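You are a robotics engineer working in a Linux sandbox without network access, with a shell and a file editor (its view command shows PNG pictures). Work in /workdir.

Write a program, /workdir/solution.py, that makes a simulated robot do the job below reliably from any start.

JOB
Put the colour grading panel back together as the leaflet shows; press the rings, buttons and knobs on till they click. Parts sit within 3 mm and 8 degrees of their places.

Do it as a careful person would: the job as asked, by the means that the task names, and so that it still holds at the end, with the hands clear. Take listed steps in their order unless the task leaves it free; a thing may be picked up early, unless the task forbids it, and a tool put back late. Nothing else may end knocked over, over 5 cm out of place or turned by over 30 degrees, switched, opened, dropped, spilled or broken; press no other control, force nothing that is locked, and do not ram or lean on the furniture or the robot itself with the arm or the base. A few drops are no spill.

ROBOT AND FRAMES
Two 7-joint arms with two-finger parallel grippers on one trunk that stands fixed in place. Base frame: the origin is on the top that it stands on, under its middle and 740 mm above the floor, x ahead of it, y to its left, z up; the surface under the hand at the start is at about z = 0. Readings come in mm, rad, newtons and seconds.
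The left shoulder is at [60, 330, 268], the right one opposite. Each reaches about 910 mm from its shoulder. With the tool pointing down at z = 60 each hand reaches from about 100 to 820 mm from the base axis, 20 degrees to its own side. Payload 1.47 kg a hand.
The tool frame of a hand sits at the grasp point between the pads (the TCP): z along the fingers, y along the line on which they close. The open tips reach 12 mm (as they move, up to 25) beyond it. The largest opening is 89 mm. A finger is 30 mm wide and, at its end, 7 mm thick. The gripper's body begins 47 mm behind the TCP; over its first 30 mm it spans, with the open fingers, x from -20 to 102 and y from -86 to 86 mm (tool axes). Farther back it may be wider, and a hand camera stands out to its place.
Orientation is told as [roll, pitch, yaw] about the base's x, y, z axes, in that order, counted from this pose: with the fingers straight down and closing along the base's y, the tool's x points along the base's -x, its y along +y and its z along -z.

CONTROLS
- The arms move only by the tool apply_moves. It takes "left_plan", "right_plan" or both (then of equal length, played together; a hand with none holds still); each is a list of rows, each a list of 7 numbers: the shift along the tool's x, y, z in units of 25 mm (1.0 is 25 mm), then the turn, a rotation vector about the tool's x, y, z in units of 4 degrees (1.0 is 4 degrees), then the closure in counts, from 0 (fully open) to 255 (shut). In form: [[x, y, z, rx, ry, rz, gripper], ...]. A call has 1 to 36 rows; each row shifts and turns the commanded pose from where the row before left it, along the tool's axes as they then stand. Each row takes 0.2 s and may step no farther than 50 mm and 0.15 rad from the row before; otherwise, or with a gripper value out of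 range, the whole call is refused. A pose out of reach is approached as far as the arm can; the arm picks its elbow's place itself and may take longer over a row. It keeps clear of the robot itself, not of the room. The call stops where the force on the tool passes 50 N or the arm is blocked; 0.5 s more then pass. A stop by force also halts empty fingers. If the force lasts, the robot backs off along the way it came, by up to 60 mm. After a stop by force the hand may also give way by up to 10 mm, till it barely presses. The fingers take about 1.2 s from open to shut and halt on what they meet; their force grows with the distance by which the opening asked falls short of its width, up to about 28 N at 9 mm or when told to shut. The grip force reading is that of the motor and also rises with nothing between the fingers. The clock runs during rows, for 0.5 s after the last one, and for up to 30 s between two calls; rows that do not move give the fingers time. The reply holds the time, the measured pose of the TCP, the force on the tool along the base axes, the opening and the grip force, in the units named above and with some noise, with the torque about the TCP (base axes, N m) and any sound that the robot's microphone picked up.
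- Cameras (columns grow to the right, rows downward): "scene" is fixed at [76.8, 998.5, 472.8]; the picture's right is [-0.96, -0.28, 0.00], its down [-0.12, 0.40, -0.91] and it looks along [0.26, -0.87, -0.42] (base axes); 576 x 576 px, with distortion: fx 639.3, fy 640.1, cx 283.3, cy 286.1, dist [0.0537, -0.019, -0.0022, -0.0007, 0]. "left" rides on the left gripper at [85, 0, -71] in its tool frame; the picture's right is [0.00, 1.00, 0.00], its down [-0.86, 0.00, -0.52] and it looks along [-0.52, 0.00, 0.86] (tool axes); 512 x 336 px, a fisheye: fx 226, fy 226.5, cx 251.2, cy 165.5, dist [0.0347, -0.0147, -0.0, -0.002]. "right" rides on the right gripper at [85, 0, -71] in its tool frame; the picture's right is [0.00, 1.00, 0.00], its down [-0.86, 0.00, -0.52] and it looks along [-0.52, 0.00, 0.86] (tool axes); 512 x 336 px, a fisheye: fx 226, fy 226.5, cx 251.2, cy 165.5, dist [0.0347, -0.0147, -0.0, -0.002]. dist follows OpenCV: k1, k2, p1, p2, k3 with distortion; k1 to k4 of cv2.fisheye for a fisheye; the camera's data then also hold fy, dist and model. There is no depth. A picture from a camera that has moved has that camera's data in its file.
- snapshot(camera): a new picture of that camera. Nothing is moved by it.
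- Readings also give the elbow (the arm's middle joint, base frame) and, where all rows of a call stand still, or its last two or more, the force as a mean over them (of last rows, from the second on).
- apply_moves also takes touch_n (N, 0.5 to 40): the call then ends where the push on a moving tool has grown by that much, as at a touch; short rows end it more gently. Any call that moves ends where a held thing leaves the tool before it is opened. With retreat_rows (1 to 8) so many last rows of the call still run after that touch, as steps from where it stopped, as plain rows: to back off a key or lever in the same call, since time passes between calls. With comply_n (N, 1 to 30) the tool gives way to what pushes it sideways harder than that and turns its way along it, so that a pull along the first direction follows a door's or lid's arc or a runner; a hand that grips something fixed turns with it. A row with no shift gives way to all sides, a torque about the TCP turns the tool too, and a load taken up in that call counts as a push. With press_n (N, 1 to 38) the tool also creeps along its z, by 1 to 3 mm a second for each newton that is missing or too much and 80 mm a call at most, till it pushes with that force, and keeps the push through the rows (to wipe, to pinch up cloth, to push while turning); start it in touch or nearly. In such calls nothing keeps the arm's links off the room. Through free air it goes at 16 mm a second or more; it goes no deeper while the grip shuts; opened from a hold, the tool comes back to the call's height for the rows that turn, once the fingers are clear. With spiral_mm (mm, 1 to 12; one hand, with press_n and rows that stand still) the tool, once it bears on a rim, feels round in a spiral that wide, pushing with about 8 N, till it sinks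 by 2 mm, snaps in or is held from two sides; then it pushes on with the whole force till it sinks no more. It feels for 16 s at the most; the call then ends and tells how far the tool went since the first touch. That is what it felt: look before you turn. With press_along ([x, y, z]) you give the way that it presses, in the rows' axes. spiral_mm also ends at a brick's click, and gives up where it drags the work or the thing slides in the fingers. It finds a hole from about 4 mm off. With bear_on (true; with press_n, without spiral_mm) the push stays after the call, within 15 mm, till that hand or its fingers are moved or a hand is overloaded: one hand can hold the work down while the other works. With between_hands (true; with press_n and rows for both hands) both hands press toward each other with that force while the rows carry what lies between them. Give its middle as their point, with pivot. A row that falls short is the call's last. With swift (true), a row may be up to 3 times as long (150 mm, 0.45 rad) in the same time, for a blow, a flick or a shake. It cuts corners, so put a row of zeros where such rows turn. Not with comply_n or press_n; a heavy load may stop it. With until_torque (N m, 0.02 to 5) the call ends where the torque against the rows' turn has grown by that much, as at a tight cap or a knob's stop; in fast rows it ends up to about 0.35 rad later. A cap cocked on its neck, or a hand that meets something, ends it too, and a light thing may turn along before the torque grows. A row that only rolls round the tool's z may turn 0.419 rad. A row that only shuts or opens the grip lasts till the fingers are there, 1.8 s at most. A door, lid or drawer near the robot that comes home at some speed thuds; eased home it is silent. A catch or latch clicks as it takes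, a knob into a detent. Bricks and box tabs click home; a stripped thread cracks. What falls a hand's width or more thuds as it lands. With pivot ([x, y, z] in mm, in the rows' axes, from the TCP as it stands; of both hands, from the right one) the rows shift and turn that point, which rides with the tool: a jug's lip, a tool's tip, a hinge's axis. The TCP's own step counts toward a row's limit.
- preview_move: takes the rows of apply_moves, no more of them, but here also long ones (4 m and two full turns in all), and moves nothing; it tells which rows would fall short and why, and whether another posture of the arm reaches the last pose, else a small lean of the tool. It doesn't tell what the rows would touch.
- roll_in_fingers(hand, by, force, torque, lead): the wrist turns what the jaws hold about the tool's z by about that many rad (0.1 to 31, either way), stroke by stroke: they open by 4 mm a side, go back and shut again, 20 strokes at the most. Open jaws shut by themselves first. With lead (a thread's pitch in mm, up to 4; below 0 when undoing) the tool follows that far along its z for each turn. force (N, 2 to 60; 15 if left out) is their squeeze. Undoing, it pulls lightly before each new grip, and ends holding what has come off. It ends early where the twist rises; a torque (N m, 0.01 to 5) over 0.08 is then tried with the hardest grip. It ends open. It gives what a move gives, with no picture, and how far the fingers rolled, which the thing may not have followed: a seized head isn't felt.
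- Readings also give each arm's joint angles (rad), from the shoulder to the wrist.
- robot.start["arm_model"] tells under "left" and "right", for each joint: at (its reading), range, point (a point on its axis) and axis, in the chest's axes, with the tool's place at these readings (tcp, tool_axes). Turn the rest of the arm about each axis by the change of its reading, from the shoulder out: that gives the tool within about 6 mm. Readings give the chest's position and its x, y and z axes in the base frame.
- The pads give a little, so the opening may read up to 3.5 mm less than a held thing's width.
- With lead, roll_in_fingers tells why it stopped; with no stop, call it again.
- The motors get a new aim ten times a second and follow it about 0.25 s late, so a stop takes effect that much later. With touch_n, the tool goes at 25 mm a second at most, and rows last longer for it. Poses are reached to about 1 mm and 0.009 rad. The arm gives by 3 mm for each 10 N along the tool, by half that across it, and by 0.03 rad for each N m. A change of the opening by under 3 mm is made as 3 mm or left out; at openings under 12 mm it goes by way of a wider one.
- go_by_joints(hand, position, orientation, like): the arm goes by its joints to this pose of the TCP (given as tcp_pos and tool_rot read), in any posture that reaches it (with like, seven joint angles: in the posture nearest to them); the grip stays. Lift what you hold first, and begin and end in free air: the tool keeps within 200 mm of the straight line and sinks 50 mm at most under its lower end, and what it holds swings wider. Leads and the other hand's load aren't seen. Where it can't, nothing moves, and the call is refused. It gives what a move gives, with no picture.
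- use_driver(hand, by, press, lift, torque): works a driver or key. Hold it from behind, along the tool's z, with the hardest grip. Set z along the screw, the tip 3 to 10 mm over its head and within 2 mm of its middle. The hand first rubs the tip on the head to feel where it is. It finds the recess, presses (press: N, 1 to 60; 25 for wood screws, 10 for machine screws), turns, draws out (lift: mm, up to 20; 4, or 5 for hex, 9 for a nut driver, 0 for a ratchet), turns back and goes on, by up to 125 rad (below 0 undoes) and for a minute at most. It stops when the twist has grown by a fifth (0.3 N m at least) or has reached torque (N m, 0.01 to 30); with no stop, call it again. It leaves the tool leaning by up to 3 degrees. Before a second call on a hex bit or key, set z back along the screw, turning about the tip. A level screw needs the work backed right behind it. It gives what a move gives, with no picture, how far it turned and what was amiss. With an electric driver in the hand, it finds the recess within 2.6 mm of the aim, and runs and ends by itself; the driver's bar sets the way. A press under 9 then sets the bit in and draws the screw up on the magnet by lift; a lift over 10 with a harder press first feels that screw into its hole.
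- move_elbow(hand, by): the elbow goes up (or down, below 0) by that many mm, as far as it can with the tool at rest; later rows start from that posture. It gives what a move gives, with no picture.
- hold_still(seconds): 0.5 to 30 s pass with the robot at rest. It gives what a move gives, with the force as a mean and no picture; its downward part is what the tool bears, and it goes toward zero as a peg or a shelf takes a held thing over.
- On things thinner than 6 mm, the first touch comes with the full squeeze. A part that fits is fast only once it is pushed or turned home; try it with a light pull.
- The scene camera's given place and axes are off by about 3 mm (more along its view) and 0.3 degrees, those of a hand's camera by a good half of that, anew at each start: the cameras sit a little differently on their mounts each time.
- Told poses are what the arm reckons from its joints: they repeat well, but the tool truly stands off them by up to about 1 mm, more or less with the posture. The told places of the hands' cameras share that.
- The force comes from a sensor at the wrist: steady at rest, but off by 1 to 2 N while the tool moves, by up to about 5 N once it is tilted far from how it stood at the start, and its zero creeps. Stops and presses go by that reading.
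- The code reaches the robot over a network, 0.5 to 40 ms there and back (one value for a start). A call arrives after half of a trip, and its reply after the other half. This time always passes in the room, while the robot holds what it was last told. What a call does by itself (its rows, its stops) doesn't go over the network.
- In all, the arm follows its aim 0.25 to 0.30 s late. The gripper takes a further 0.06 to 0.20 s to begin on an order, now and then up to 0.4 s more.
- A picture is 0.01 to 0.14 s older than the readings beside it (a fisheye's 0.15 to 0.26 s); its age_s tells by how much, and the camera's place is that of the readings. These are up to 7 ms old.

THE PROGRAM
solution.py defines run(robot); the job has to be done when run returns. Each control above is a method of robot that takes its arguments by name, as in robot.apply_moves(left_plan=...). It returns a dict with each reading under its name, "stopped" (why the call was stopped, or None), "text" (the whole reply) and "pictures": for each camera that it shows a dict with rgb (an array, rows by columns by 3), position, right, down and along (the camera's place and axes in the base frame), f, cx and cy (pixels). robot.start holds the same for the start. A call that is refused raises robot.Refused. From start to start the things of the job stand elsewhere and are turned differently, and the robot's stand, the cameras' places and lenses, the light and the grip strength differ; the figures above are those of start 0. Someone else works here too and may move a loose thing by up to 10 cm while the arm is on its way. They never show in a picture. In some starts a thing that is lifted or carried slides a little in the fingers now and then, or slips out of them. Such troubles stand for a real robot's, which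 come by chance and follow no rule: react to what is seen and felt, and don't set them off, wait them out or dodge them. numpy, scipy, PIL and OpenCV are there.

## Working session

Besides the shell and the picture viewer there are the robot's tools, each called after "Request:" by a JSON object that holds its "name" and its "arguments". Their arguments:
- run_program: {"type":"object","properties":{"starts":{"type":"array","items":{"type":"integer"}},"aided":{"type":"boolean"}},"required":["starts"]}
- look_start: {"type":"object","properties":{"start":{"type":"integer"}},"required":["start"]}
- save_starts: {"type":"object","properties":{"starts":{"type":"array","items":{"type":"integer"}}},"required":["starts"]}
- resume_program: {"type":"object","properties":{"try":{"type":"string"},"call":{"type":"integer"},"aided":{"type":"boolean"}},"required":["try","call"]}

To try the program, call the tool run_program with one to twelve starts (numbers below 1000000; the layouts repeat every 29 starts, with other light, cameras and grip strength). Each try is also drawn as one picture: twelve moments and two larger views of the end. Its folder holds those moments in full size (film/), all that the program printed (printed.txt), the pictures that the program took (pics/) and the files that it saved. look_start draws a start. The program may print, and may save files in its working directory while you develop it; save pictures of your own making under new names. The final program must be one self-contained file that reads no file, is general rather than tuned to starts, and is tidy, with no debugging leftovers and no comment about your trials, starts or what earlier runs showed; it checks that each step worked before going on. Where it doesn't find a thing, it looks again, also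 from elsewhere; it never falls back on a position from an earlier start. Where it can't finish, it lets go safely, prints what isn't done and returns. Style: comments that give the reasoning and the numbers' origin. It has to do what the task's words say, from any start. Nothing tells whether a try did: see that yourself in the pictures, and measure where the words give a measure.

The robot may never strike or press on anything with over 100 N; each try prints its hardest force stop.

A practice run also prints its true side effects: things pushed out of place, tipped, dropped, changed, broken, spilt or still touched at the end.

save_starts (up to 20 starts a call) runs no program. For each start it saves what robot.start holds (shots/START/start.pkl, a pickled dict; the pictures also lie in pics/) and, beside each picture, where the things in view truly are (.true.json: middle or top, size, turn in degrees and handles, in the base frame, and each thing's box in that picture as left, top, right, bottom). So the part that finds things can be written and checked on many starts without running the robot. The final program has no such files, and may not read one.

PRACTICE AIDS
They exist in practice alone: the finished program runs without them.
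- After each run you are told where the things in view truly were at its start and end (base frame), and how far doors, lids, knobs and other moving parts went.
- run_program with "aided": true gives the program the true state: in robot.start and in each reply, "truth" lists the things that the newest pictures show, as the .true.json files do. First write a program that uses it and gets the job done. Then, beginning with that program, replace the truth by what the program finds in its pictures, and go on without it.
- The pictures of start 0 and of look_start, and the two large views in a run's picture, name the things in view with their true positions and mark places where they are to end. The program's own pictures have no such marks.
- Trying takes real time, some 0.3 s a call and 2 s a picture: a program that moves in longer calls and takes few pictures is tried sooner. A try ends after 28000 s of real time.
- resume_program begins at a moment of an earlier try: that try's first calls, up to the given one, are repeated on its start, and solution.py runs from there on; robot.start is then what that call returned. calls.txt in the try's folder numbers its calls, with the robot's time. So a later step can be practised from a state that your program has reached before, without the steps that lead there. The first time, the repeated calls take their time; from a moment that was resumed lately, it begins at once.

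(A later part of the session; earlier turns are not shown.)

```bash
cd /workdir; cat src/a_head.py src/b_view.py
```

```text
"""Puts the colour grading panel together: balls, rings, buttons, knobs, in the leaflet's order.

Lengths are in mm, angles in rad, forces in N; places are in the base frame unless said otherwise.
"""
import contextlib
import functools
import heapq
import itertools
from dataclasses import dataclass, field

import cv2
import numpy as np
from numpy.lib.stride_tricks import sliding_window_view
from scipy.optimize import least_squares
from scipy.spatial.transform import Rotation

# ---------------------------------------------------------------- the things of the job
# Sizes were measured on the things themselves, by touch and by triangulation.
MAT_TOP = 10.3
MAT_HALF = np.array([170.0, 420.0])
PANEL_TOP = MAT_TOP + 34.0
PANEL_HALF = np.array([175.0, 100.0])

# Half width, half height of each kind of part.
SIZE = {"ball": (22.0, 22.0), "ring": (29.0, 6.5), "button": (9.5, 6.0), "knob": (10.0, 8.5)}
RING_BORE = 19.3
# The height of a part's middle when it is home. Before the click it rests 1.5 mm higher.
SEATED = {"ball": 42.0, "ring": 50.8, "button": 50.6, "knob": 52.8}
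# Radius and top of what takes it: the collar round a well, a square stem, a shaft.
POSTS = {"ring": (25.5, 50.3), "button": (5.7, 51.0), "knob": (3.0, 55.0)}
# How far the finger tips reach past its middle: far enough to hold it, and still clear of the panel.
GRIP_DEPTH = {"ball": 4.5, "ring": 2.5, "button": 2.5, "knob": 3.0}

# The leaflet's steps 2 to 5, in its order: the kit's parts of each kind, and their seats (u, v) in
# the panel's frame. u runs the way the labels read, v from the wells toward the knobs.
KIT = {"ball": ["teal", "white", "orange"],
       "ring": ["silver"] * 3,
       "button": ["white", "yellow", "red", "green", "white"],
       "knob": ["silver", "silver", "red", "green", "blue", "silver"]}
SEATS = {"ball": [(114.0 * i, -46.0) for i in (-1, 0, 1)],
         "ring": [(114.0 * i, -46.0) for i in (-1, 0, 1)],
         "button": [(56.0 * i, 22.0) for i in range(-2, 3)],
         "knob": [(56.0 * i - 140, 72.0) for i in range(6)]}
HUES = {"red": 0, "orange": 22, "yellow": 49, "green": 138, "teal": 182, "blue": 224}     # degrees

# The printed labels are flat and sharp, so they are the panel's landmarks:
# middle of the ink (u, v), half length, half height.
LABELS = np.array([
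    [-139.9, 53.2, 20.0, 2.6], [-84.3, 53.2, 20.0, 2.6], [-28.4, 53.2, 7.7, 2.6],
    [27.9, 53.2, 13.0, 2.6], [83.4, 53.0, 9.8, 2.6], [139.7, 53.4, 8.3, 2.6],
    [-111.7, 5.2, 10.5, 2.6], [-56.6, 5.2, 11.0, 2.6], [-0.9, 5.2, 10.0, 2.6],
    [55.7, 5.2, 10.5, 2.6], [111.6, 5.3, 10.5, 2.6],
    [-113.9, -84.6, 27.0, 3.7], [-0.4, -84.6, 27.0, 3.7], [114.3, -84.6, 32.0, 3.7]])

BASES = {"left": np.array([60.0, 330.0]), "right": np.array([60.0, -330.0])}
UP = np.array([0.0, 0.0, 1.0])
DOWN = np.diag([-1.0, 1.0, -1.0])      # the tool's axes at roll = pitch = yaw = 0


# ---------------------------------------------------------------- geometry
def norm(v):
    return np.linalg.norm(v, axis=-1)


def unit(v):
    return v / np.maximum(norm(v), 1e-9)[..., None]


def wrap(angle):
    return (angle + np.pi) % (2 * np.pi) - np.pi


def heading(v):
    return np.arctan2(v[1], v[0])


def level(angle):
    """The horizontal unit vector of this heading."""
    return np.array([np.cos(angle), np.sin(angle), 0.0])


def turn(rotvec):
    return cv2.Rodrigues(np.asarray(rotvec, float))[0]


def rotvec(axes):
    return Rotation.from_matrix(axes).as_rotvec()


def swing(a, b):
    """The rotation vector of the shortest turn that takes the unit vector a to b."""
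    axis = np.cross(a, b)
    return unit(axis) * np.arctan2(norm(axis), a @ b)


def at_height(xy, z):
    xy = np.asarray(xy, float)[..., :2]
    return np.concatenate([xy, np.broadcast_to(z, xy.shape[:-1])[..., None]], -1)


def corners(low, high):
    return np.array(list(itertools.product(*zip(low, high))), float)


def beyond(excess):
    """The signed distance to a box, from how far a point exceeds it along each of its axes."""
    return norm(np.maximum(excess, 0)) + np.minimum(excess.max(-1), 0)


@dataclass
class Pose:
    """Where the tool is: its TCP and its axes (columns)."""
    point: np.ndarray
    axes: np.ndarray

    def shifted(self, by):
        return Pose(self.point + by, self.axes)

    def back(self, mm):
        """The same, drawn back along the fingers."""
        return self.shifted(-mm * self.axes[:, 2])

    def place(self, local):
        return self.point + local @ self.axes.T

    def holds(self, part):
        """This part, in the tool's frame."""
        return part.moved((part.middle - self.point) @ self.axes, self.axes.T @ part.axes)

    def carries(self, held):
        """A part given in the tool's frame, in the base frame."""
        return held.moved(self.place(held.middle), self.axes @ held.axes)


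def attitude(yaw, lean=np.zeros(3)):
    """The tool's axes when turned by yaw and then leant by a level rotation vector.
    At yaw 0 the camera is on the tool's side toward -x."""
    return turn(lean) @ turn(UP * yaw) @ DOWN


def yaw_and_lean(axes):
    lean = swing(-UP, axes[:, 2])
    return heading(-(turn(-lean) @ axes)[:, 0]), lean


@dataclass
class Plate:
    """A level rectangle: the mat or the panel."""
    middle: np.ndarray
    yaw: float
    half: np.ndarray
    top: float

    def axes(self):
        return turn(UP * self.yaw)

    def place(self, uv, above=0.0):
        return at_height(self.middle + np.asarray(uv) @ self.axes()[:2, :2].T, self.top + above)

    def local(self, points):
        return (points[..., :2] - self.middle) @ self.axes()[:2, :2]

    def outside(self, points):
        """How far outside the outline these points lie (below 0: inside)."""
        return beyond(np.abs(self.local(points)) - self.half)

    def distance(self, points):
        return beyond(np.stack([self.outside(points), points[..., 2] - self.top], -1))


@dataclass(eq=False)
class Part:
    """A loose part. The third column of its axes points out of its top."""
    kind: str
    colour: str
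    middle: np.ndarray
    axes: np.ndarray
    score: float = 0.0        # how well its edges fit the pictures
    share: float = 0.0        # the same, as a share of what perfect edges would give
    lead: float = 0.0         # by how much it beats the best of the quite different poses
    views: list = field(default_factory=list)
    promise: float = 0.0      # how much it looked like a part in the survey
    examined: bool = False    # it has been seen from close by
    doubtful: bool = False    # it didn't show in a close view of its neighbour

    def tilt(self):
        return np.arccos(np.clip(self.axes[2, 2], -1, 1))

    def moved(self, middle, axes):
        return Part(self.kind, self.colour, middle, axes)

    def distance(self, points):
        """How far these points are from the part (below 0: inside)."""
        wide, high = SIZE[self.kind]
        q = np.abs((points - self.middle) @ self.axes)
        if self.kind == "ball":
            return norm(q) - wide
        across = q[..., :2] if self.kind == "button" else norm(q[..., :2])[..., None]
        return beyond(np.concatenate([across - wide, q[..., 2:] - high], -1))


def reach_along(kind, axes, direction):
    """How far a part with these axes reaches from its middle in this direction."""
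    wide, high = SIZE[kind]
    x, y, z = np.moveaxis(np.abs(direction @ axes), -1, 0)
    if kind == "ball":
        return wide + 0 * z
    return high * z + wide * (x + y if kind == "button" else np.hypot(x, y))


def hull_points(part):
    wide, high = SIZE[part.kind]
    if part.kind == "button":
        points = corners([-wide, -wide, -high], [wide, wide, high])
    else:
        rim = np.array([level(a) for a in np.arange(16) * np.pi / 8]) * wide
        rows = [(np.cos(a), np.sin(a)) for a in np.linspace(-1.3, 1.3, 5)] if part.kind == "ball" else [(1, -1), (1, 1)]
        points = np.vstack([rim * r + UP * high * z for r, z in rows])
    return part.middle + points @ part.axes.T


# ---------------------------------------------------------------- the gripper's shape
def tip_reach(opening):
    """How far the finger tips reach beyond the TCP: they swing on 55 mm links (12 to 25 mm)."""
    return np.sqrt(55.0 ** 2 - (opening / 2 - 9) ** 2) - 29.8


def finger_boxes(opening):
    """Boxes (low, high) in tool axes round the pad, its backing and the links of both fingers."""
    tip, y = tip_reach(opening), opening / 2
    one = [([-15, y, tip - 42], [15, y + 7, tip]),
           ([-9, y + 7, tip - 42], [9, y + 13, tip - 6]),
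           ([-13, y - 2, tip - 56], [13, y + 22, tip - 38]),
           ([-13, min(y, 20), -95], [13, y + 42, tip - 52])]
    return one + [([a[0], -b[1], a[2]], [b[0], -a[1], b[2]]) for a, b in one]


def box_points(low, high, spacing):
    counts = np.ceil(np.subtract(high, low) / spacing).astype(int) + 1
    return np.array(list(itertools.product(*(np.linspace(*side) for side in zip(low, high, counts)))))


CAMERA = np.array([85.0, 0.0, -71.0])
WRIST = 270.0      # from the TCP back to the wrist's joints
# The gripper's body, the boxes of the camera and the cable on it, and the arm up to the wrist.
BODY = np.vstack([box_points([-20, -55, -77], [21, 55, -47], 30), box_points([75, -22, -95], [108, 22, -64], 22),
                  box_points([30, -15, -125], [75, 15, -80], 45), box_points([-62, -25, -117], [-45, 25, -80], 25),
                  [level(a) * (41 if z > -150 else 55) + UP * z
                   for a in np.arange(12) * np.pi / 6 for z in (-77, -120, -170, -220, -WRIST)]])


@functools.lru_cache(maxsize=None)
def gripper_points(opening):
    """Points all over the gripper, in tool axes. Along the fingers' edges they are only 2 mm apart,
    or the mat's rim could come between them."""
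    spacings = [[(5, 7, 11), (30, 7, 2)], [(9, 7, 12), (18, 7, 3)], [26], [45]] * 2
    return np.vstack([BODY] + [box_points(*box, spacing) for box, some in zip(finger_boxes(opening), spacings)
                               for spacing in some])


# ---------------------------------------------------------------- pictures
class Camera:
    """What is learnt about a hand's camera during the run; all its pictures share it."""

    def __init__(self):
        self.mount = np.zeros(6)               # shift and turn off its told place, in its own axes
        self.gains = np.ones(3, np.float32)    # takes out its colour cast

    def balance(self, views):
        """The table is grey, and it is the largest bright thing in sight."""
        points = Chart(10.0, 0.0).points
        colours = []
        for view in views:
            seen_colours, seen = view.sample(points)
            colours.append(seen_colours[seen & (view.steepness(points) > 0.55)])
        colours = np.vstack(colours)
        least = colours.min(1)
        table = np.median(colours[(least > np.percentile(least, 70)) & (least <= np.percentile(least, 95))], 0)
        self.gains *= table.mean() / table


class View:
    """One picture of a hand's fisheye camera, with the tool's pose at that moment."""

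    def __init__(self, picture, tcp, tool, opening, camera):
        self.rgb = np.asarray(picture["rgb"]).astype(np.float32)
        self.tcp, self.tool, self.opening, self.camera = tcp, tool, opening, camera
        self.told = np.array(picture["position"], float)
        u, _, vt = np.linalg.svd(np.array([picture["right"], picture["down"], picture["along"]], float))
        self.told_axes = u @ vt
        self.focal = np.array([picture["f"], picture.get("fy", picture["f"])], float)
        self.centre = np.array([picture["cx"], picture["cy"]], float)
        self.dist = np.asarray(picture.get("dist", np.zeros(4)), float)[:4]
        self.clear = self._clear_pixels()

    @property
    def eye(self):
        return self.told + self.camera.mount[:3] @ self.told_axes

    def project(self, points):
        q = (points - self.eye) @ (self.told_axes.T @ turn(self.camera.mount[3:]))
        radius = np.hypot(q[..., 0], q[..., 1]) + 1e-9
        angle = np.minimum(np.arctan2(radius, q[..., 2]), 1.5)
        bent = angle * np.polyval(np.r_[self.dist[::-1], 1], angle ** 2)
        return q[..., :2] * (bent / radius)[..., None] * self.focal + self.centre

    def paint_out(self, mask, points):
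        """Blanks the outline of these points in a mask of the picture's size."""
        cv2.fillConvexPoly(mask, cv2.convexHull(np.rint(self.project(points)).astype(np.int32)), 0)

    def _clear_pixels(self):
        """1 where the picture shows the room, not the lens's rim or the gripper."""
        rows, columns = np.indices(self.rgb.shape[:2])
        mask = (np.hypot(columns - self.centre[0], rows - self.centre[1]) < 1.08 * self.focal[0]).astype(np.uint8)
        for low, high in finger_boxes(self.opening) + [([-20, -55, -65], [21, 55, -46])]:
            self.paint_out(mask, self.tcp + corners(low, high) @ self.tool.T)
        mask[[0, -1]] = 0
        return mask

    def sample(self, points, mask=None):
        """The colours seen at a grid of points, and which of them are in clear sight."""
        px = self.project(points).astype(np.float32)
        seen = cv2.remap(self.clear if mask is None else mask, px[..., 0], px[..., 1], cv2.INTER_NEAREST)
        colours = cv2.remap(self.rgb, px[..., 0], px[..., 1], cv2.INTER_CUBIC, borderMode=cv2.BORDER_REPLICATE)
        return np.clip(colours, 0, 255) * self.camera.gains, seen > 0

    def steepness(self, points):
        """The cosine of the angle between the line of sight and the vertical."""
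        return unit(self.eye - points)[..., 2]

    def sharpness(self, points):
        """Pixels per mm on a level surface at these points."""
        return self.focal[0] * self.steepness(points) / norm(self.eye - points)


def grid(origin, first, second, rows, columns):
    return origin + np.arange(rows)[:, None, None] * first + np.arange(columns)[None, :, None] * second


class Chart:
    """The table within the arms' reach, as seen from above: rows run along x, columns along y."""
    LOW = np.array([-60.0, -780.0])
    HIGH = np.array([720.0, 780.0])

    def __init__(self, step, z):
        self.step = step
        rows, columns = ((self.HIGH - self.LOW) / step).astype(int)
        self.points = grid(at_height(self.LOW, z), level(0) * step, level(np.pi / 2) * step, rows, columns)

    def mosaic(self, views):
        """Each spot from the view that shows it best."""
        image = np.zeros(self.points.shape, np.float32)
        best = np.zeros(self.points.shape[:2])
        for view in views:
            colours, seen = view.sample(self.points)
            quality = view.sharpness(self.points) * seen
            better = quality > np.maximum(best, 0.15)
            image[better], best[better] = colours[better], quality[better]
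        return image, best > 0


def hue_and_saturation(rgb):
    hsv = cv2.cvtColor(np.asarray(rgb, np.float32).reshape(-1, 1, 3), cv2.COLOR_RGB2HSV).reshape(np.shape(rgb))
    return hsv[..., 0], hsv[..., 1]


def warmth(rgb):
    """Log of red over blue: about 0.5 on the brown mat and its rim, about 0 on anything grey."""
    return np.log((rgb[..., 0] + 8) / (rgb[..., 2] + 8))


# ---------------------------------------------------------------- the mat
def find_mat(views):
    """The mat's place, or None. It tells how high a part lies and where a finger has room."""
    chart = Chart(8.0, MAT_TOP)
    image, seen = chart.mosaic(views)
    lit = seen & (image.mean(-1) > 0.4 * np.percentile(image.mean(-1)[seen], 80))
    brown = (np.clip(warmth(image) / 0.1 - 2, -1, 1) * lit).astype(np.float32)
    cells = (np.moveaxis(np.indices((125, 125)), 0, -1) - 62) * chart.step
    found = []
    for yaw in np.radians(np.arange(-90, 90, 3)):
        outside = Plate(np.zeros(2), yaw, MAT_HALF, MAT_TOP).outside(cells)
        outline = -np.sign(outside) * (np.abs(outside) < 40)
        score = cv2.filter2D(brown, -1, (outline / np.abs(outline).sum()).astype(np.float32),
                             borderType=cv2.BORDER_CONSTANT)
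        best = np.unravel_index(score.argmax(), score.shape)
        found.append((score[best], Plate(chart.points[best][:2], yaw, MAT_HALF, MAT_TOP)))
    score, mat = max(found, key=lambda f: f[0])
    if score < 0.4:
        return None
    for span in (25, 8):
        mat = fit_mat_edges(mat, views, span)
    return mat


def fit_mat_edges(mat, views, span):
    """Fits the outline to where brown turns grey; the bright table bleeds 1.5 mm into the pale rim.
    Only views from over the mat count for an edge: from outside, its side would be taken for its top."""
    offsets = np.arange(-span, span + 0.1, 0.5)
    found = []
    for axis, sign in itertools.product((0, 1), (-1, 1)):
        outward, along = np.eye(2)[axis] * sign, np.eye(2)[1 - axis]
        stations = np.arange(20 - mat.half[1 - axis], mat.half[1 - axis] - 19, 15)
        points = mat.place(stations[:, None, None] * along + (mat.half[axis] + offsets)[:, None] * outward)
        for view in views:
            if mat.local(view.eye) @ outward > mat.half[axis] + 5:
                continue
            colours, seen = view.sample(points)
            profile = cv2.GaussianBlur(colours[..., 0] - colours[..., 2], (9, 1), 2)
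            fall = (profile[:, :-4] - profile[:, 4:]) / (colours.mean(-1).min(1, keepdims=True) + 8)
            for i, j in enumerate(fall.argmax(1)):
                if seen[i].all() and fall[i, j] > 0.08 and view.sharpness(points[i, j]) > 0.4:
                    found.append((*points[i, j + 2, :2], *outward))
    if len(found) < 10:
        return mat
    found = np.array(found)

    def gaps(x):
        local = Plate(x[:2], x[2], mat.half, mat.top).local(found[:, :2])
        return np.r_[(local * found[:, 2:]).sum(1) - np.abs(found[:, 2:]) @ mat.half + 1.5, (x[:2] - mat.middle) / 50]

    x = least_squares(gaps, np.r_[mat.middle, mat.yaw], loss="soft_l1", f_scale=0.7, x_scale=[1, 1, 0.003]).x
    return Plate(x[:2], x[2], mat.half, mat.top)


# ---------------------------------------------------------------- the panel
def rough_panels(views):
    """Likely places of the panel, the best first: a dark rectangle with a pattern of white ink."""
    chart = Chart(3.0, PANEL_TOP)
    image, seen = chart.mosaic(views)
    grey = image.mean(-1)
    dark = seen & (warmth(image) < 0.15) & (hue_and_saturation(image)[1] < 0.4) & (grey < 150)
    body = cv2.morphologyEx(dark.astype(np.uint8), cv2.MORPH_CLOSE, np.ones((5, 5), np.uint8))
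    smooth = cv2.medianBlur(grey.astype(np.uint8), 9).astype(np.float32)
    ink = np.clip((grey - smooth) / (smooth + 10) * 2, 0, 1) * body
    ink = cv2.GaussianBlur(ink.astype(np.float32), (0, 0), 1.0)
    body = body.astype(np.float32)
    reach = 72
    cells = (np.moveaxis(np.indices((2 * reach + 1,) * 2), 0, -1) - reach) * chart.step
    found = []
    for yaw in np.radians(np.arange(0, 360, 3)):
        model = Plate(np.zeros(2), yaw, PANEL_HALF, PANEL_TOP)
        outside, uv = model.outside(cells), model.local(cells)
        inside, border = outside < -4, (outside > 6) & (outside < 20)
        printed = np.zeros(inside.shape, bool)
        for u, v, long, high in LABELS:
            printed |= (np.abs(uv[..., 0] - u) < long) & (np.abs(uv[..., 1] - v) < high + 1)
        shape = inside / inside.sum() - 0.5 * border / border.sum()
        pattern = printed / printed.sum() - inside / inside.sum()
        score = (cv2.filter2D(body, -1, shape.astype(np.float32), borderType=cv2.BORDER_CONSTANT)
                 + 3 * cv2.filter2D(ink, -1, pattern.astype(np.float32), borderType=cv2.BORDER_CONSTANT))
        best = np.unravel_index(score.argmax(), score.shape)
        found.append((score[best], Plate(chart.points[best][:2], yaw, PANEL_HALF, PANEL_TOP)))
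    return [panel for _, panel in sorted(found, key=lambda f: -f[0])[:6]]


def read_labels(view, panel, slack, cover=()):
    """The labels seen within slack of where they should be: rows of (index, column, row).
    cover holds the parts that may stand in the way."""
    mask = view.clear.copy()
    for part in cover:
        view.paint_out(mask, hull_points(part))
    step, axes, found = 0.4, panel.axes(), []
    for index, (u, v, long, high) in enumerate(LABELS):
        middle = panel.place((u, v))
        if view.steepness(middle) < 0.62 or view.sharpness(middle) < 0.55:
            continue
        box = np.rint(np.array([high + 2.2, long + 2.5]) / step).astype(int)
        half = box + int(slack / step)
        points = grid(middle - step * (half[0] * axes[:, 1] + half[1] * axes[:, 0]),
                      step * axes[:, 1], step * axes[:, 0], *(2 * half + 1))
        colours, seen = view.sample(points, mask)
        if seen.mean() < 0.7:
            continue
        grey = colours.mean(-1)
        ground = np.percentile(grey[seen], 30)
        ink = np.clip(grey / (ground + 1) - 1, 0, 3) * seen
        band = cv2.blur(ink, (int(2 * long / step) | 1, int(2 * high / step) | 1), borderType=cv2.BORDER_CONSTANT)
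        inner = band[box[0]:-box[0], box[1]:-box[1]]
        row, column = np.unravel_index(inner.argmax(), inner.shape)
        window = np.s_[row:row + 2 * box[0] + 1, column:column + 2 * box[1] + 1]
        if inner.max() < 0.25 or not seen[window].all():
            continue
        weight = np.clip(ink[window] / np.percentile(ink[window], 98) - 0.2, 0, 1)
        weight /= weight.sum()
        spot = np.tensordot(weight, points[window], 2)
        spread = np.sqrt(np.tensordot(weight, ((points[window] - spot) @ axes[:, :2]) ** 2, 2))
        # Ink spread evenly over a length 2a has a standard deviation of 0.58 a.
        if abs(spread[0] / (0.58 * long) - 1) < 0.14 and spread[1] < 0.58 * high + 0.8:
            found.append((index, *view.project(spot)))
    return np.array(found).reshape(-1, 3)


def fit_panel(panel, sightings, camera):
    """Fits the panel's place to labels read in several views: (view, rows of read_labels).
    If the views' camera is given, its mount is fitted too. Returns the panel and how many labels
    agree with it."""
    start = np.r_[panel.middle, panel.yaw, 0.0]
    # Loose ties keep what the labels leave open. A tool stands off its reading by about 1 mm, and a
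    # camera off its told place by 2 mm (more along its view) and 0.003 rad; a label by 0.3 pixels.
    spreads = np.array([30, 30, 0.1, 0.7])
    if camera:
        start, spreads = np.r_[start, camera.mount], np.r_[spreads, 2, 2, 3, [0.003] * 3]

    def misses(x):
        model = Plate(x[:2], x[2], PANEL_HALF, PANEL_TOP + x[3])
        if camera:
            camera.mount = x[4:].copy()
        out = []
        for view, rows in sightings:
            places = model.place(LABELS[rows[:, 0].astype(int), :2])
            out.append(((view.project(places) - rows[:, 1:]) * view.steepness(places)[:, None] ** 2).ravel())
        return np.concatenate(out + [0.3 * np.r_[x[:3] - start[:3], x[3:]] / spreads])

    x = least_squares(misses, start, loss="soft_l1", f_scale=0.4, x_scale=spreads.clip(0, 2)).x
    agreed = int((norm(misses(x)[:-len(x)].reshape(-1, 2)) < 1.5).sum())
    return Plate(x[:2], x[2], PANEL_HALF, PANEL_TOP), agreed


def settle_panel(panel, views, slacks, cover=(), camera=None):
    agreed = 0
    for slack in slacks:
        sightings = [(view, read_labels(view, panel, slack, cover)) for view in views]
        if sum(len(rows) for _, rows in sightings) < 2:
            return panel, 0
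        panel, agreed = fit_panel(panel, sightings, camera)
    return panel, agreed


def find_panel(views, cover=()):
    """The panel's place, or None."""
    fits = [settle_panel(panel, views, (6, 3), cover) for panel in rough_panels(views)]
    panel, agreed = max(fits, key=lambda fit: fit[1])
    return panel if agreed >= 6 else None


# ---------------------------------------------------------------- the leaflet
@dataclass
class Leaflet:
    """It stands behind the mat and leans back. On it, a runs to the right and h up its face."""
    foot: np.ndarray
    yaw: float
    LEAN, HALF_WIDTH, LENGTH = 0.515, 212.0, 320.0
    # Its picture "from above": the panel's middle (a, h) and the scale.
    PLAN, SCALE = np.array([128.3, 72.0]), 0.393

    def axes(self):
        """Columns: a, h, and the normal that points behind it."""
        return turn(UP * self.yaw) @ turn([0, self.LEAN, 0]) @ np.array([[0, 0, 1], [-1, 0, 0], [0, 1, 0.0]])

    def place(self, ah):
        return at_height(self.foot, 0.0) + np.asarray(ah) @ self.axes()[:, :2].T

    def inside(self, points):
        """How deep these points lie in the leaflet and its stand (below 0: clear of them)."""
        a, h, behind = np.moveaxis((points - at_height(self.foot, 0.0)) @ self.axes(), -1, 0)
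        return np.minimum(np.minimum(behind, self.HALF_WIDTH - np.abs(a)), self.LENGTH * np.cos(self.LEAN) - points[..., 2])

    def outlines(self):
        """Its face in tiles, since the fisheye bends long edges."""
        return [self.place(corners([a, h], [a + 53, h + 78]))
                for a in np.arange(-4, 4) * 53 for h in 10 + np.arange(4) * 78]


def leaflet_print():
    """The bottom row of the leaflet's pictures, a cell to a mm from (a, h) = (-205, 20): 1 is paper."""
    sheet = np.ones((106, 410), np.float32)
    for shade, outline in ((0.45, [(-183, 88), (-104, 73), (-116, 35), (-195, 50)]),
                           (0.0, [(-73, 117), (46, 94), (29, 38), (-92, 62)]),
                           (0.0, [(61, 34), (196, 34), (196, 110), (61, 110)])):
        cv2.fillConvexPoly(sheet, np.array(outline) + (205, -20), shade)
    for kind, seats in SEATS.items():
        for seat in seats:
            spot = np.rint(Leaflet.PLAN + np.array(seat) * Leaflet.SCALE + (205, -20)).astype(int)
            cv2.circle(sheet, spot, round(SIZE[kind][0] * Leaflet.SCALE), 0.6, -1)
    return sheet


def find_leaflet(views, mat):
    """The leaflet's place, or None: where its print agrees best with the views."""
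    sheet = leaflet_print()

    def agreement(x, step):
        cells = np.moveaxis(np.indices(sheet.shape)[::-1], 0, -1)[step // 2::step, step // 2::step] + (-205, 20)
        wanted = cv2.GaussianBlur(sheet, (0, 0), step / 2)[step // 2::step, step // 2::step]
        points, total = Leaflet(x[:2], x[2]).place(cells), 0.0
        for view in views:
            colours, seen = view.sample(points)
            if seen.sum() > 20:
                grey, model = (v[seen] - v[seen].mean() for v in (colours.mean(-1), wanted))
                fit = grey @ model / (norm(grey) * norm(model) + 1e-6)
                total += (fit - 0.3) * (seen * view.sharpness(points)).mean()
        return total

    views = sorted(views, key=lambda v: -v.sample(Leaflet(mat.place((MAT_HALF[0] + 35, 0))[:2], mat.yaw).place(
        grid(np.array([-200.0, 30]), np.array([0, 20.0]), np.array([40.0, 0]), 5, 11)))[1].sum())[:4]
    x = max((np.r_[mat.place((MAT_HALF[0] + back, side))[:2], mat.yaw]
             for back in range(0, 121, 12) for side in range(-150, 151, 15)), key=lambda x: agreement(x, 10))
    for mm, step in [(8, 6), (4, 4), (4, 4), (2, 3), (2, 3), (1, 2), (0.5, 2)]:
        x = max((x + np.array(d) * [mm, mm, mm / 300] for d in itertools.product((-1, 0, 1), repeat=3)),
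                key=lambda x: agreement(x, step))
    return Leaflet(x[:2], x[2]) if agreement(x, 2) > 0.08 else None


def read_leaflet(views, leaflet):
    """The colour that the picture "from above" shows at each seat, kind by kind, or None if
    these views don't tell it clearly."""
    plan = {}
    for kind, seats in SEATS.items():
        dots = grid(np.full(2, -0.6), np.array([0.3, 0]), np.array([0, 0.3]), 5, 5).reshape(-1, 2) * SIZE[kind][0]
        points = leaflet.place(leaflet.PLAN + (np.array(seats)[:, None] + dots) * leaflet.SCALE)
        colours, seen = map(np.hstack, zip(*(view.sample(points) for view in views)))
        if seen.sum(1).min() < len(dots):
            return None
        hue, saturation = hue_and_saturation((colours * seen[..., None]).sum(1) / seen.sum(1)[:, None])

        def agreement(order):
            return sum(saturation[i] * np.cos(np.radians(hue[i] - HUES[c])) for i, c in enumerate(order) if c in HUES)

        best, *others = sorted(set(itertools.permutations(KIT[kind])), key=agreement, reverse=True)
        if others and agreement(best) - agreement(others[0]) < 0.05:
            return None
        plan[kind] = list(best)
    return plan
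```

```bash
cd /workdir; awk 'length>120 {print FILENAME": "FNR": "$0}' src/*.py; cat dev/hooks.py; cat ed.py
```

```text
src/b_view.py: 297:         return np.minimum(np.minimum(behind, self.HALF_WIDTH - np.abs(a)), self.LENGTH * np.cos(self.LEAN) - points[..., 2])
src/c_fit.py: 88:     for channels, fine, wide, least in ((grey, 0.65, 3.5, 0.006), (colours[..., ::2] - grey[..., None], 0.8, 6.0, 0.014)):
src/d_find.py: 60:             totals[shape][window] += weight * cv2.dilate((across.mean(0) + across.min(0)) / 2, np.ones((3, 3), np.uint8))
src/f_plan.py: 68:                  if part is not without and not part.doubtful and (low < part.middle).all() and (part.middle < high).all()]
src/f_plan.py: 238:             for depth, shift in itertools.product((-2.0, 0.5, GRIP_DEPTH[part.kind], 5.0, 7.0), (0, -5, 5, -9, 9, -11.5, 11.5)):
src/f_plan.py: 251:                 options += [(price + extra, Grasp(pose, width, width + gap, direct)) for gap, extra in ((13, 0), (7, 2))]
src/g_job.py: 92:                 views = [self.view_of(hand, leaflet.place(leaflet.PLAN + (aside, 0)), -level(leaflet.yaw) * back, height)
src/g_job.py: 159:         known = sum((part.kind, part.colour) == (seat.kind, seat.colour) and part.promise > 0.47 for part in self.room.loose)
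src/g_job.py: 320:             borne = unit(held.axes[1] * [1, 1, 0]) if square is None else np.eye(3)[square] * np.sign(held.axes[1, square])
src/g_job.py: 336:         pose = self.go(hand, seatings(hand, self.room, well), lambda pose: 54, lambda pose: [pose.shifted(UP * 50), pose])


# ======================= dev hooks
import pickle as _pk, time as _tm, traceback as _tb
_LOG = []
_CLK = [0.0, 0]
_LIMIT = [1350]
def _f(v):
    if isinstance(v, Part): return f"<{v.colour} {v.kind} {v.middle.round(1)} T{np.degrees(v.tilt()):.0f} sh{v.share:.2f} ld{v.lead:.0f} pr{v.promise:.2f}>"
    if isinstance(v, Pose):
        y, l = yaw_and_lean(v.axes); return f"<{v.point.round(1)} y{np.degrees(y):.0f} l{np.degrees(norm(l)):.0f}>"
    if isinstance(v, Grasp): return f"<grasp {_f(v.pose)} w{v.width} o{v.opening} d{v.direct}>"
    if isinstance(v, Seat): return f"<seat {v.colour} {v.kind} {v.uv[0]:.0f}>"
    if isinstance(v, Hand): return v.name
    if isinstance(v, np.ndarray): return str(v.round(1))
    if isinstance(v, (bool, np.bool_, int, float, str)) or v is None: return str(v)
    return '.'
import builtins as _bi
_OUT = open('log.txt', 'w', buffering=1)
def _say(*a): _bi.print(f"[{_CLK[0]:6.1f} #{_CLK[1]}]", *a, file=_OUT)
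def print(*a): _say('!!', *a); _bi.print(*a)
def _wrap(owner, name):
    fn = getattr(owner, name) if owner else globals()[name]
    def w(*a, **k):
        t = _tm.process_time()
        r = fn(*a, **k)
        _say(name, *[x for x in map(_f, a) if x != '.'], '->', _f(r), *([np.round(a[1].joints, 1).tolist()] if name == 'go' else [np.round(a[0].joints, 1).tolist()] if name == 'unwind' else []), f'({_tm.process_time()-t:.1f}s)')
        return r
    if owner: setattr(owner, name, w)
    else: globals()[name] = w
for _n in ('examine', 'pick', 'set_down', 'insert', 'press_home', 'shows', 'go', 'hunt', 'recover', 'find_panel_again', 'put_aside'): _wrap(Job, _n)
_wrap(Hand, 'unwind')
_TR = [None]
def _true(point):
    T = [t for t in (_TR[0] or []) if 'grading' not in t['name']]
    return min(T, key=lambda t: norm(np.array(t['centre']) - point)) if T else None
_fh0 = fit_held
def fit_held(held, view):
    r = _fh0(held, view); t = _true(Pose(view.tcp, view.tool).place(held.middle))
    _say('held', held.kind, held.middle.round(1), 'seen', r and ((r.middle - held.middle).round(1), 'perp %.1f' % norm(np.cross(r.middle - held.middle, unit(held.middle - CAMERA))), 'T%.0f' % np.degrees(np.pi - r.tilt())), *(('TRUE', ((np.array(t['centre']) - view.tcp) @ view.tool - held.middle).round(1), 'T%s' % t['tilt']) if t else ()))
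    return r
_ex0 = Job.examine
def _ex(self, hand, part):
    r = _ex0(self, hand, part); t = _true((r or part).middle)
    if t and (not r or norm(r.middle - t['centre']) > 2.6 or abs(np.degrees(r.tilt()) - t['tilt']) > 8 and r.kind != 'ball' or r.kind not in t['name']): _say('  TRUE', t['name'], t['centre'], 'T', t['tilt'])
    return r
Job.examine = _ex
_np0 = Job.note_parts
def _np(self, *a, **k):
    _np0(self, *a, **k); _say('loose:', *map(_f, self.room.loose))
Job.note_parts = _np
_sp0 = Job.sight_panel
def _sp(self, hand, view):
    old = self.room.panel; r = _sp0(self, hand, view); p = self.room.panel
    _say('sight', r, p.middle.round(2), round(np.degrees(p.yaw), 2), 'd', (p.middle - old.middle).round(2), 'labels', len(read_labels(view, p, 1.5, self.room.seated())))
    return r
Job.sight_panel = _sp
_sv0 = Job.survey
def _sv(self, *a):
    _sv0(self, *a); r = self.room
    _say('mat', r.mat.middle.round(1), 'panel', r.panel.middle.round(1), round(np.degrees(r.panel.yaw), 1), 'leaf', r.leaflet.foot.round(), 'stands', np.round(r.stands).tolist(), [s.colour[0] for s in self.seats])
    _LOG.append(dict(room=((r.mat.middle, r.mat.yaw), (r.panel.middle, r.panel.yaw), (r.leaflet.foot, r.leaflet.yaw)), cams={h.name: (h.camera.mount, h.camera.gains) for h in self.hands}))
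Job.survey = _sv
_look0 = Hand.look
def _look(self):
    rep = self.robot.snapshot(camera=self.name); pic = rep["pictures"][self.name]; _TR[0] = rep.get('truth')
    d = dict(pic); d['truth'] = _TR[0]; d['rgb'] = np.array(d['rgb']); d.update(hand=self.name, tcp=self.pose.point, R=self.pose.axes, width=self.opening, tag='run', call=_CLK[1], held=self.held and (self.held.kind, self.held.colour, self.held.middle, self.held.axes))
    _LOG.append(d)
    return View(pic, self.pose.point, self.pose.axes, self.opening, self.camera)
Hand.look = _look
class _Robot:
    def __init__(s, r): s.r = r; s.start = r.start; s.Refused = r.Refused; s.prev = 0
    def __getattr__(s, n):
        fn = getattr(s.r, n)
        def w(**k):
            _CLK[1] += 1
            if _CLK[0] > _LIMIT[0]: raise RuntimeError('DEV clock limit')
            r = fn(**k); _CLK[0] = r.get('clock', _CLK[0])
            if n == 'preview_move' and 'short' in r['text']: _say('  preview', r['text'][:150])
            if n == 'apply_moves':
                h = 'left' if 'left_plan' in k else 'right'; o = {a: b for a, b in k.items() if 'plan' not in a}
                ex = [l for l in r['text'].split('\n') if any(w in l for w in ('heard', 'short', 'went since'))]
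                if o or r['stopped'] or ex: _say('  call', h, o, r[h + '_tcp_pos'], 'F', r[h + '_ft_force'], 'w', r[h + '_grip_width'], str(r['stopped'])[:110], *[e[:150] for e in ex])
            return r
        return w
_run0 = run
def run(robot):
    t = _tm.time()
    try: (globals().get('experiment') or _run0)(_Robot(robot))
    except Exception: print(_tb.format_exc())
    _pk.dump(_LOG, open('log.pkl', 'wb'))
    print('clock %.0f calls %d pics %d real %.0f cpu %.0f' % (_CLK[0], _CLK[1], len(_LOG), _tm.time() - t, _tm.process_time()))
def sub(p,a,b,n=1):
    s=open(p).read(); assert s.count(a)>=1,(p,a); assert n!=1 or s.count(a)==1,(p,a,s.count(a)); open(p,'w').write(s.replace(a,b))
def between(p,a,b,new):
    s=open(p).read(); i=s.index(a); j=s.index(b,i) if b else len(s); open(p,'w').write(s[:i]+new+s[j:])
A,B,C,D,E,F,G=['/workdir/src/'+n for n in ('a_head.py','b_view.py','c_fit.py','d_find.py','e_hand.py','f_plan.py','g_job.py')]
H='/workdir/dev/hooks.py'
```

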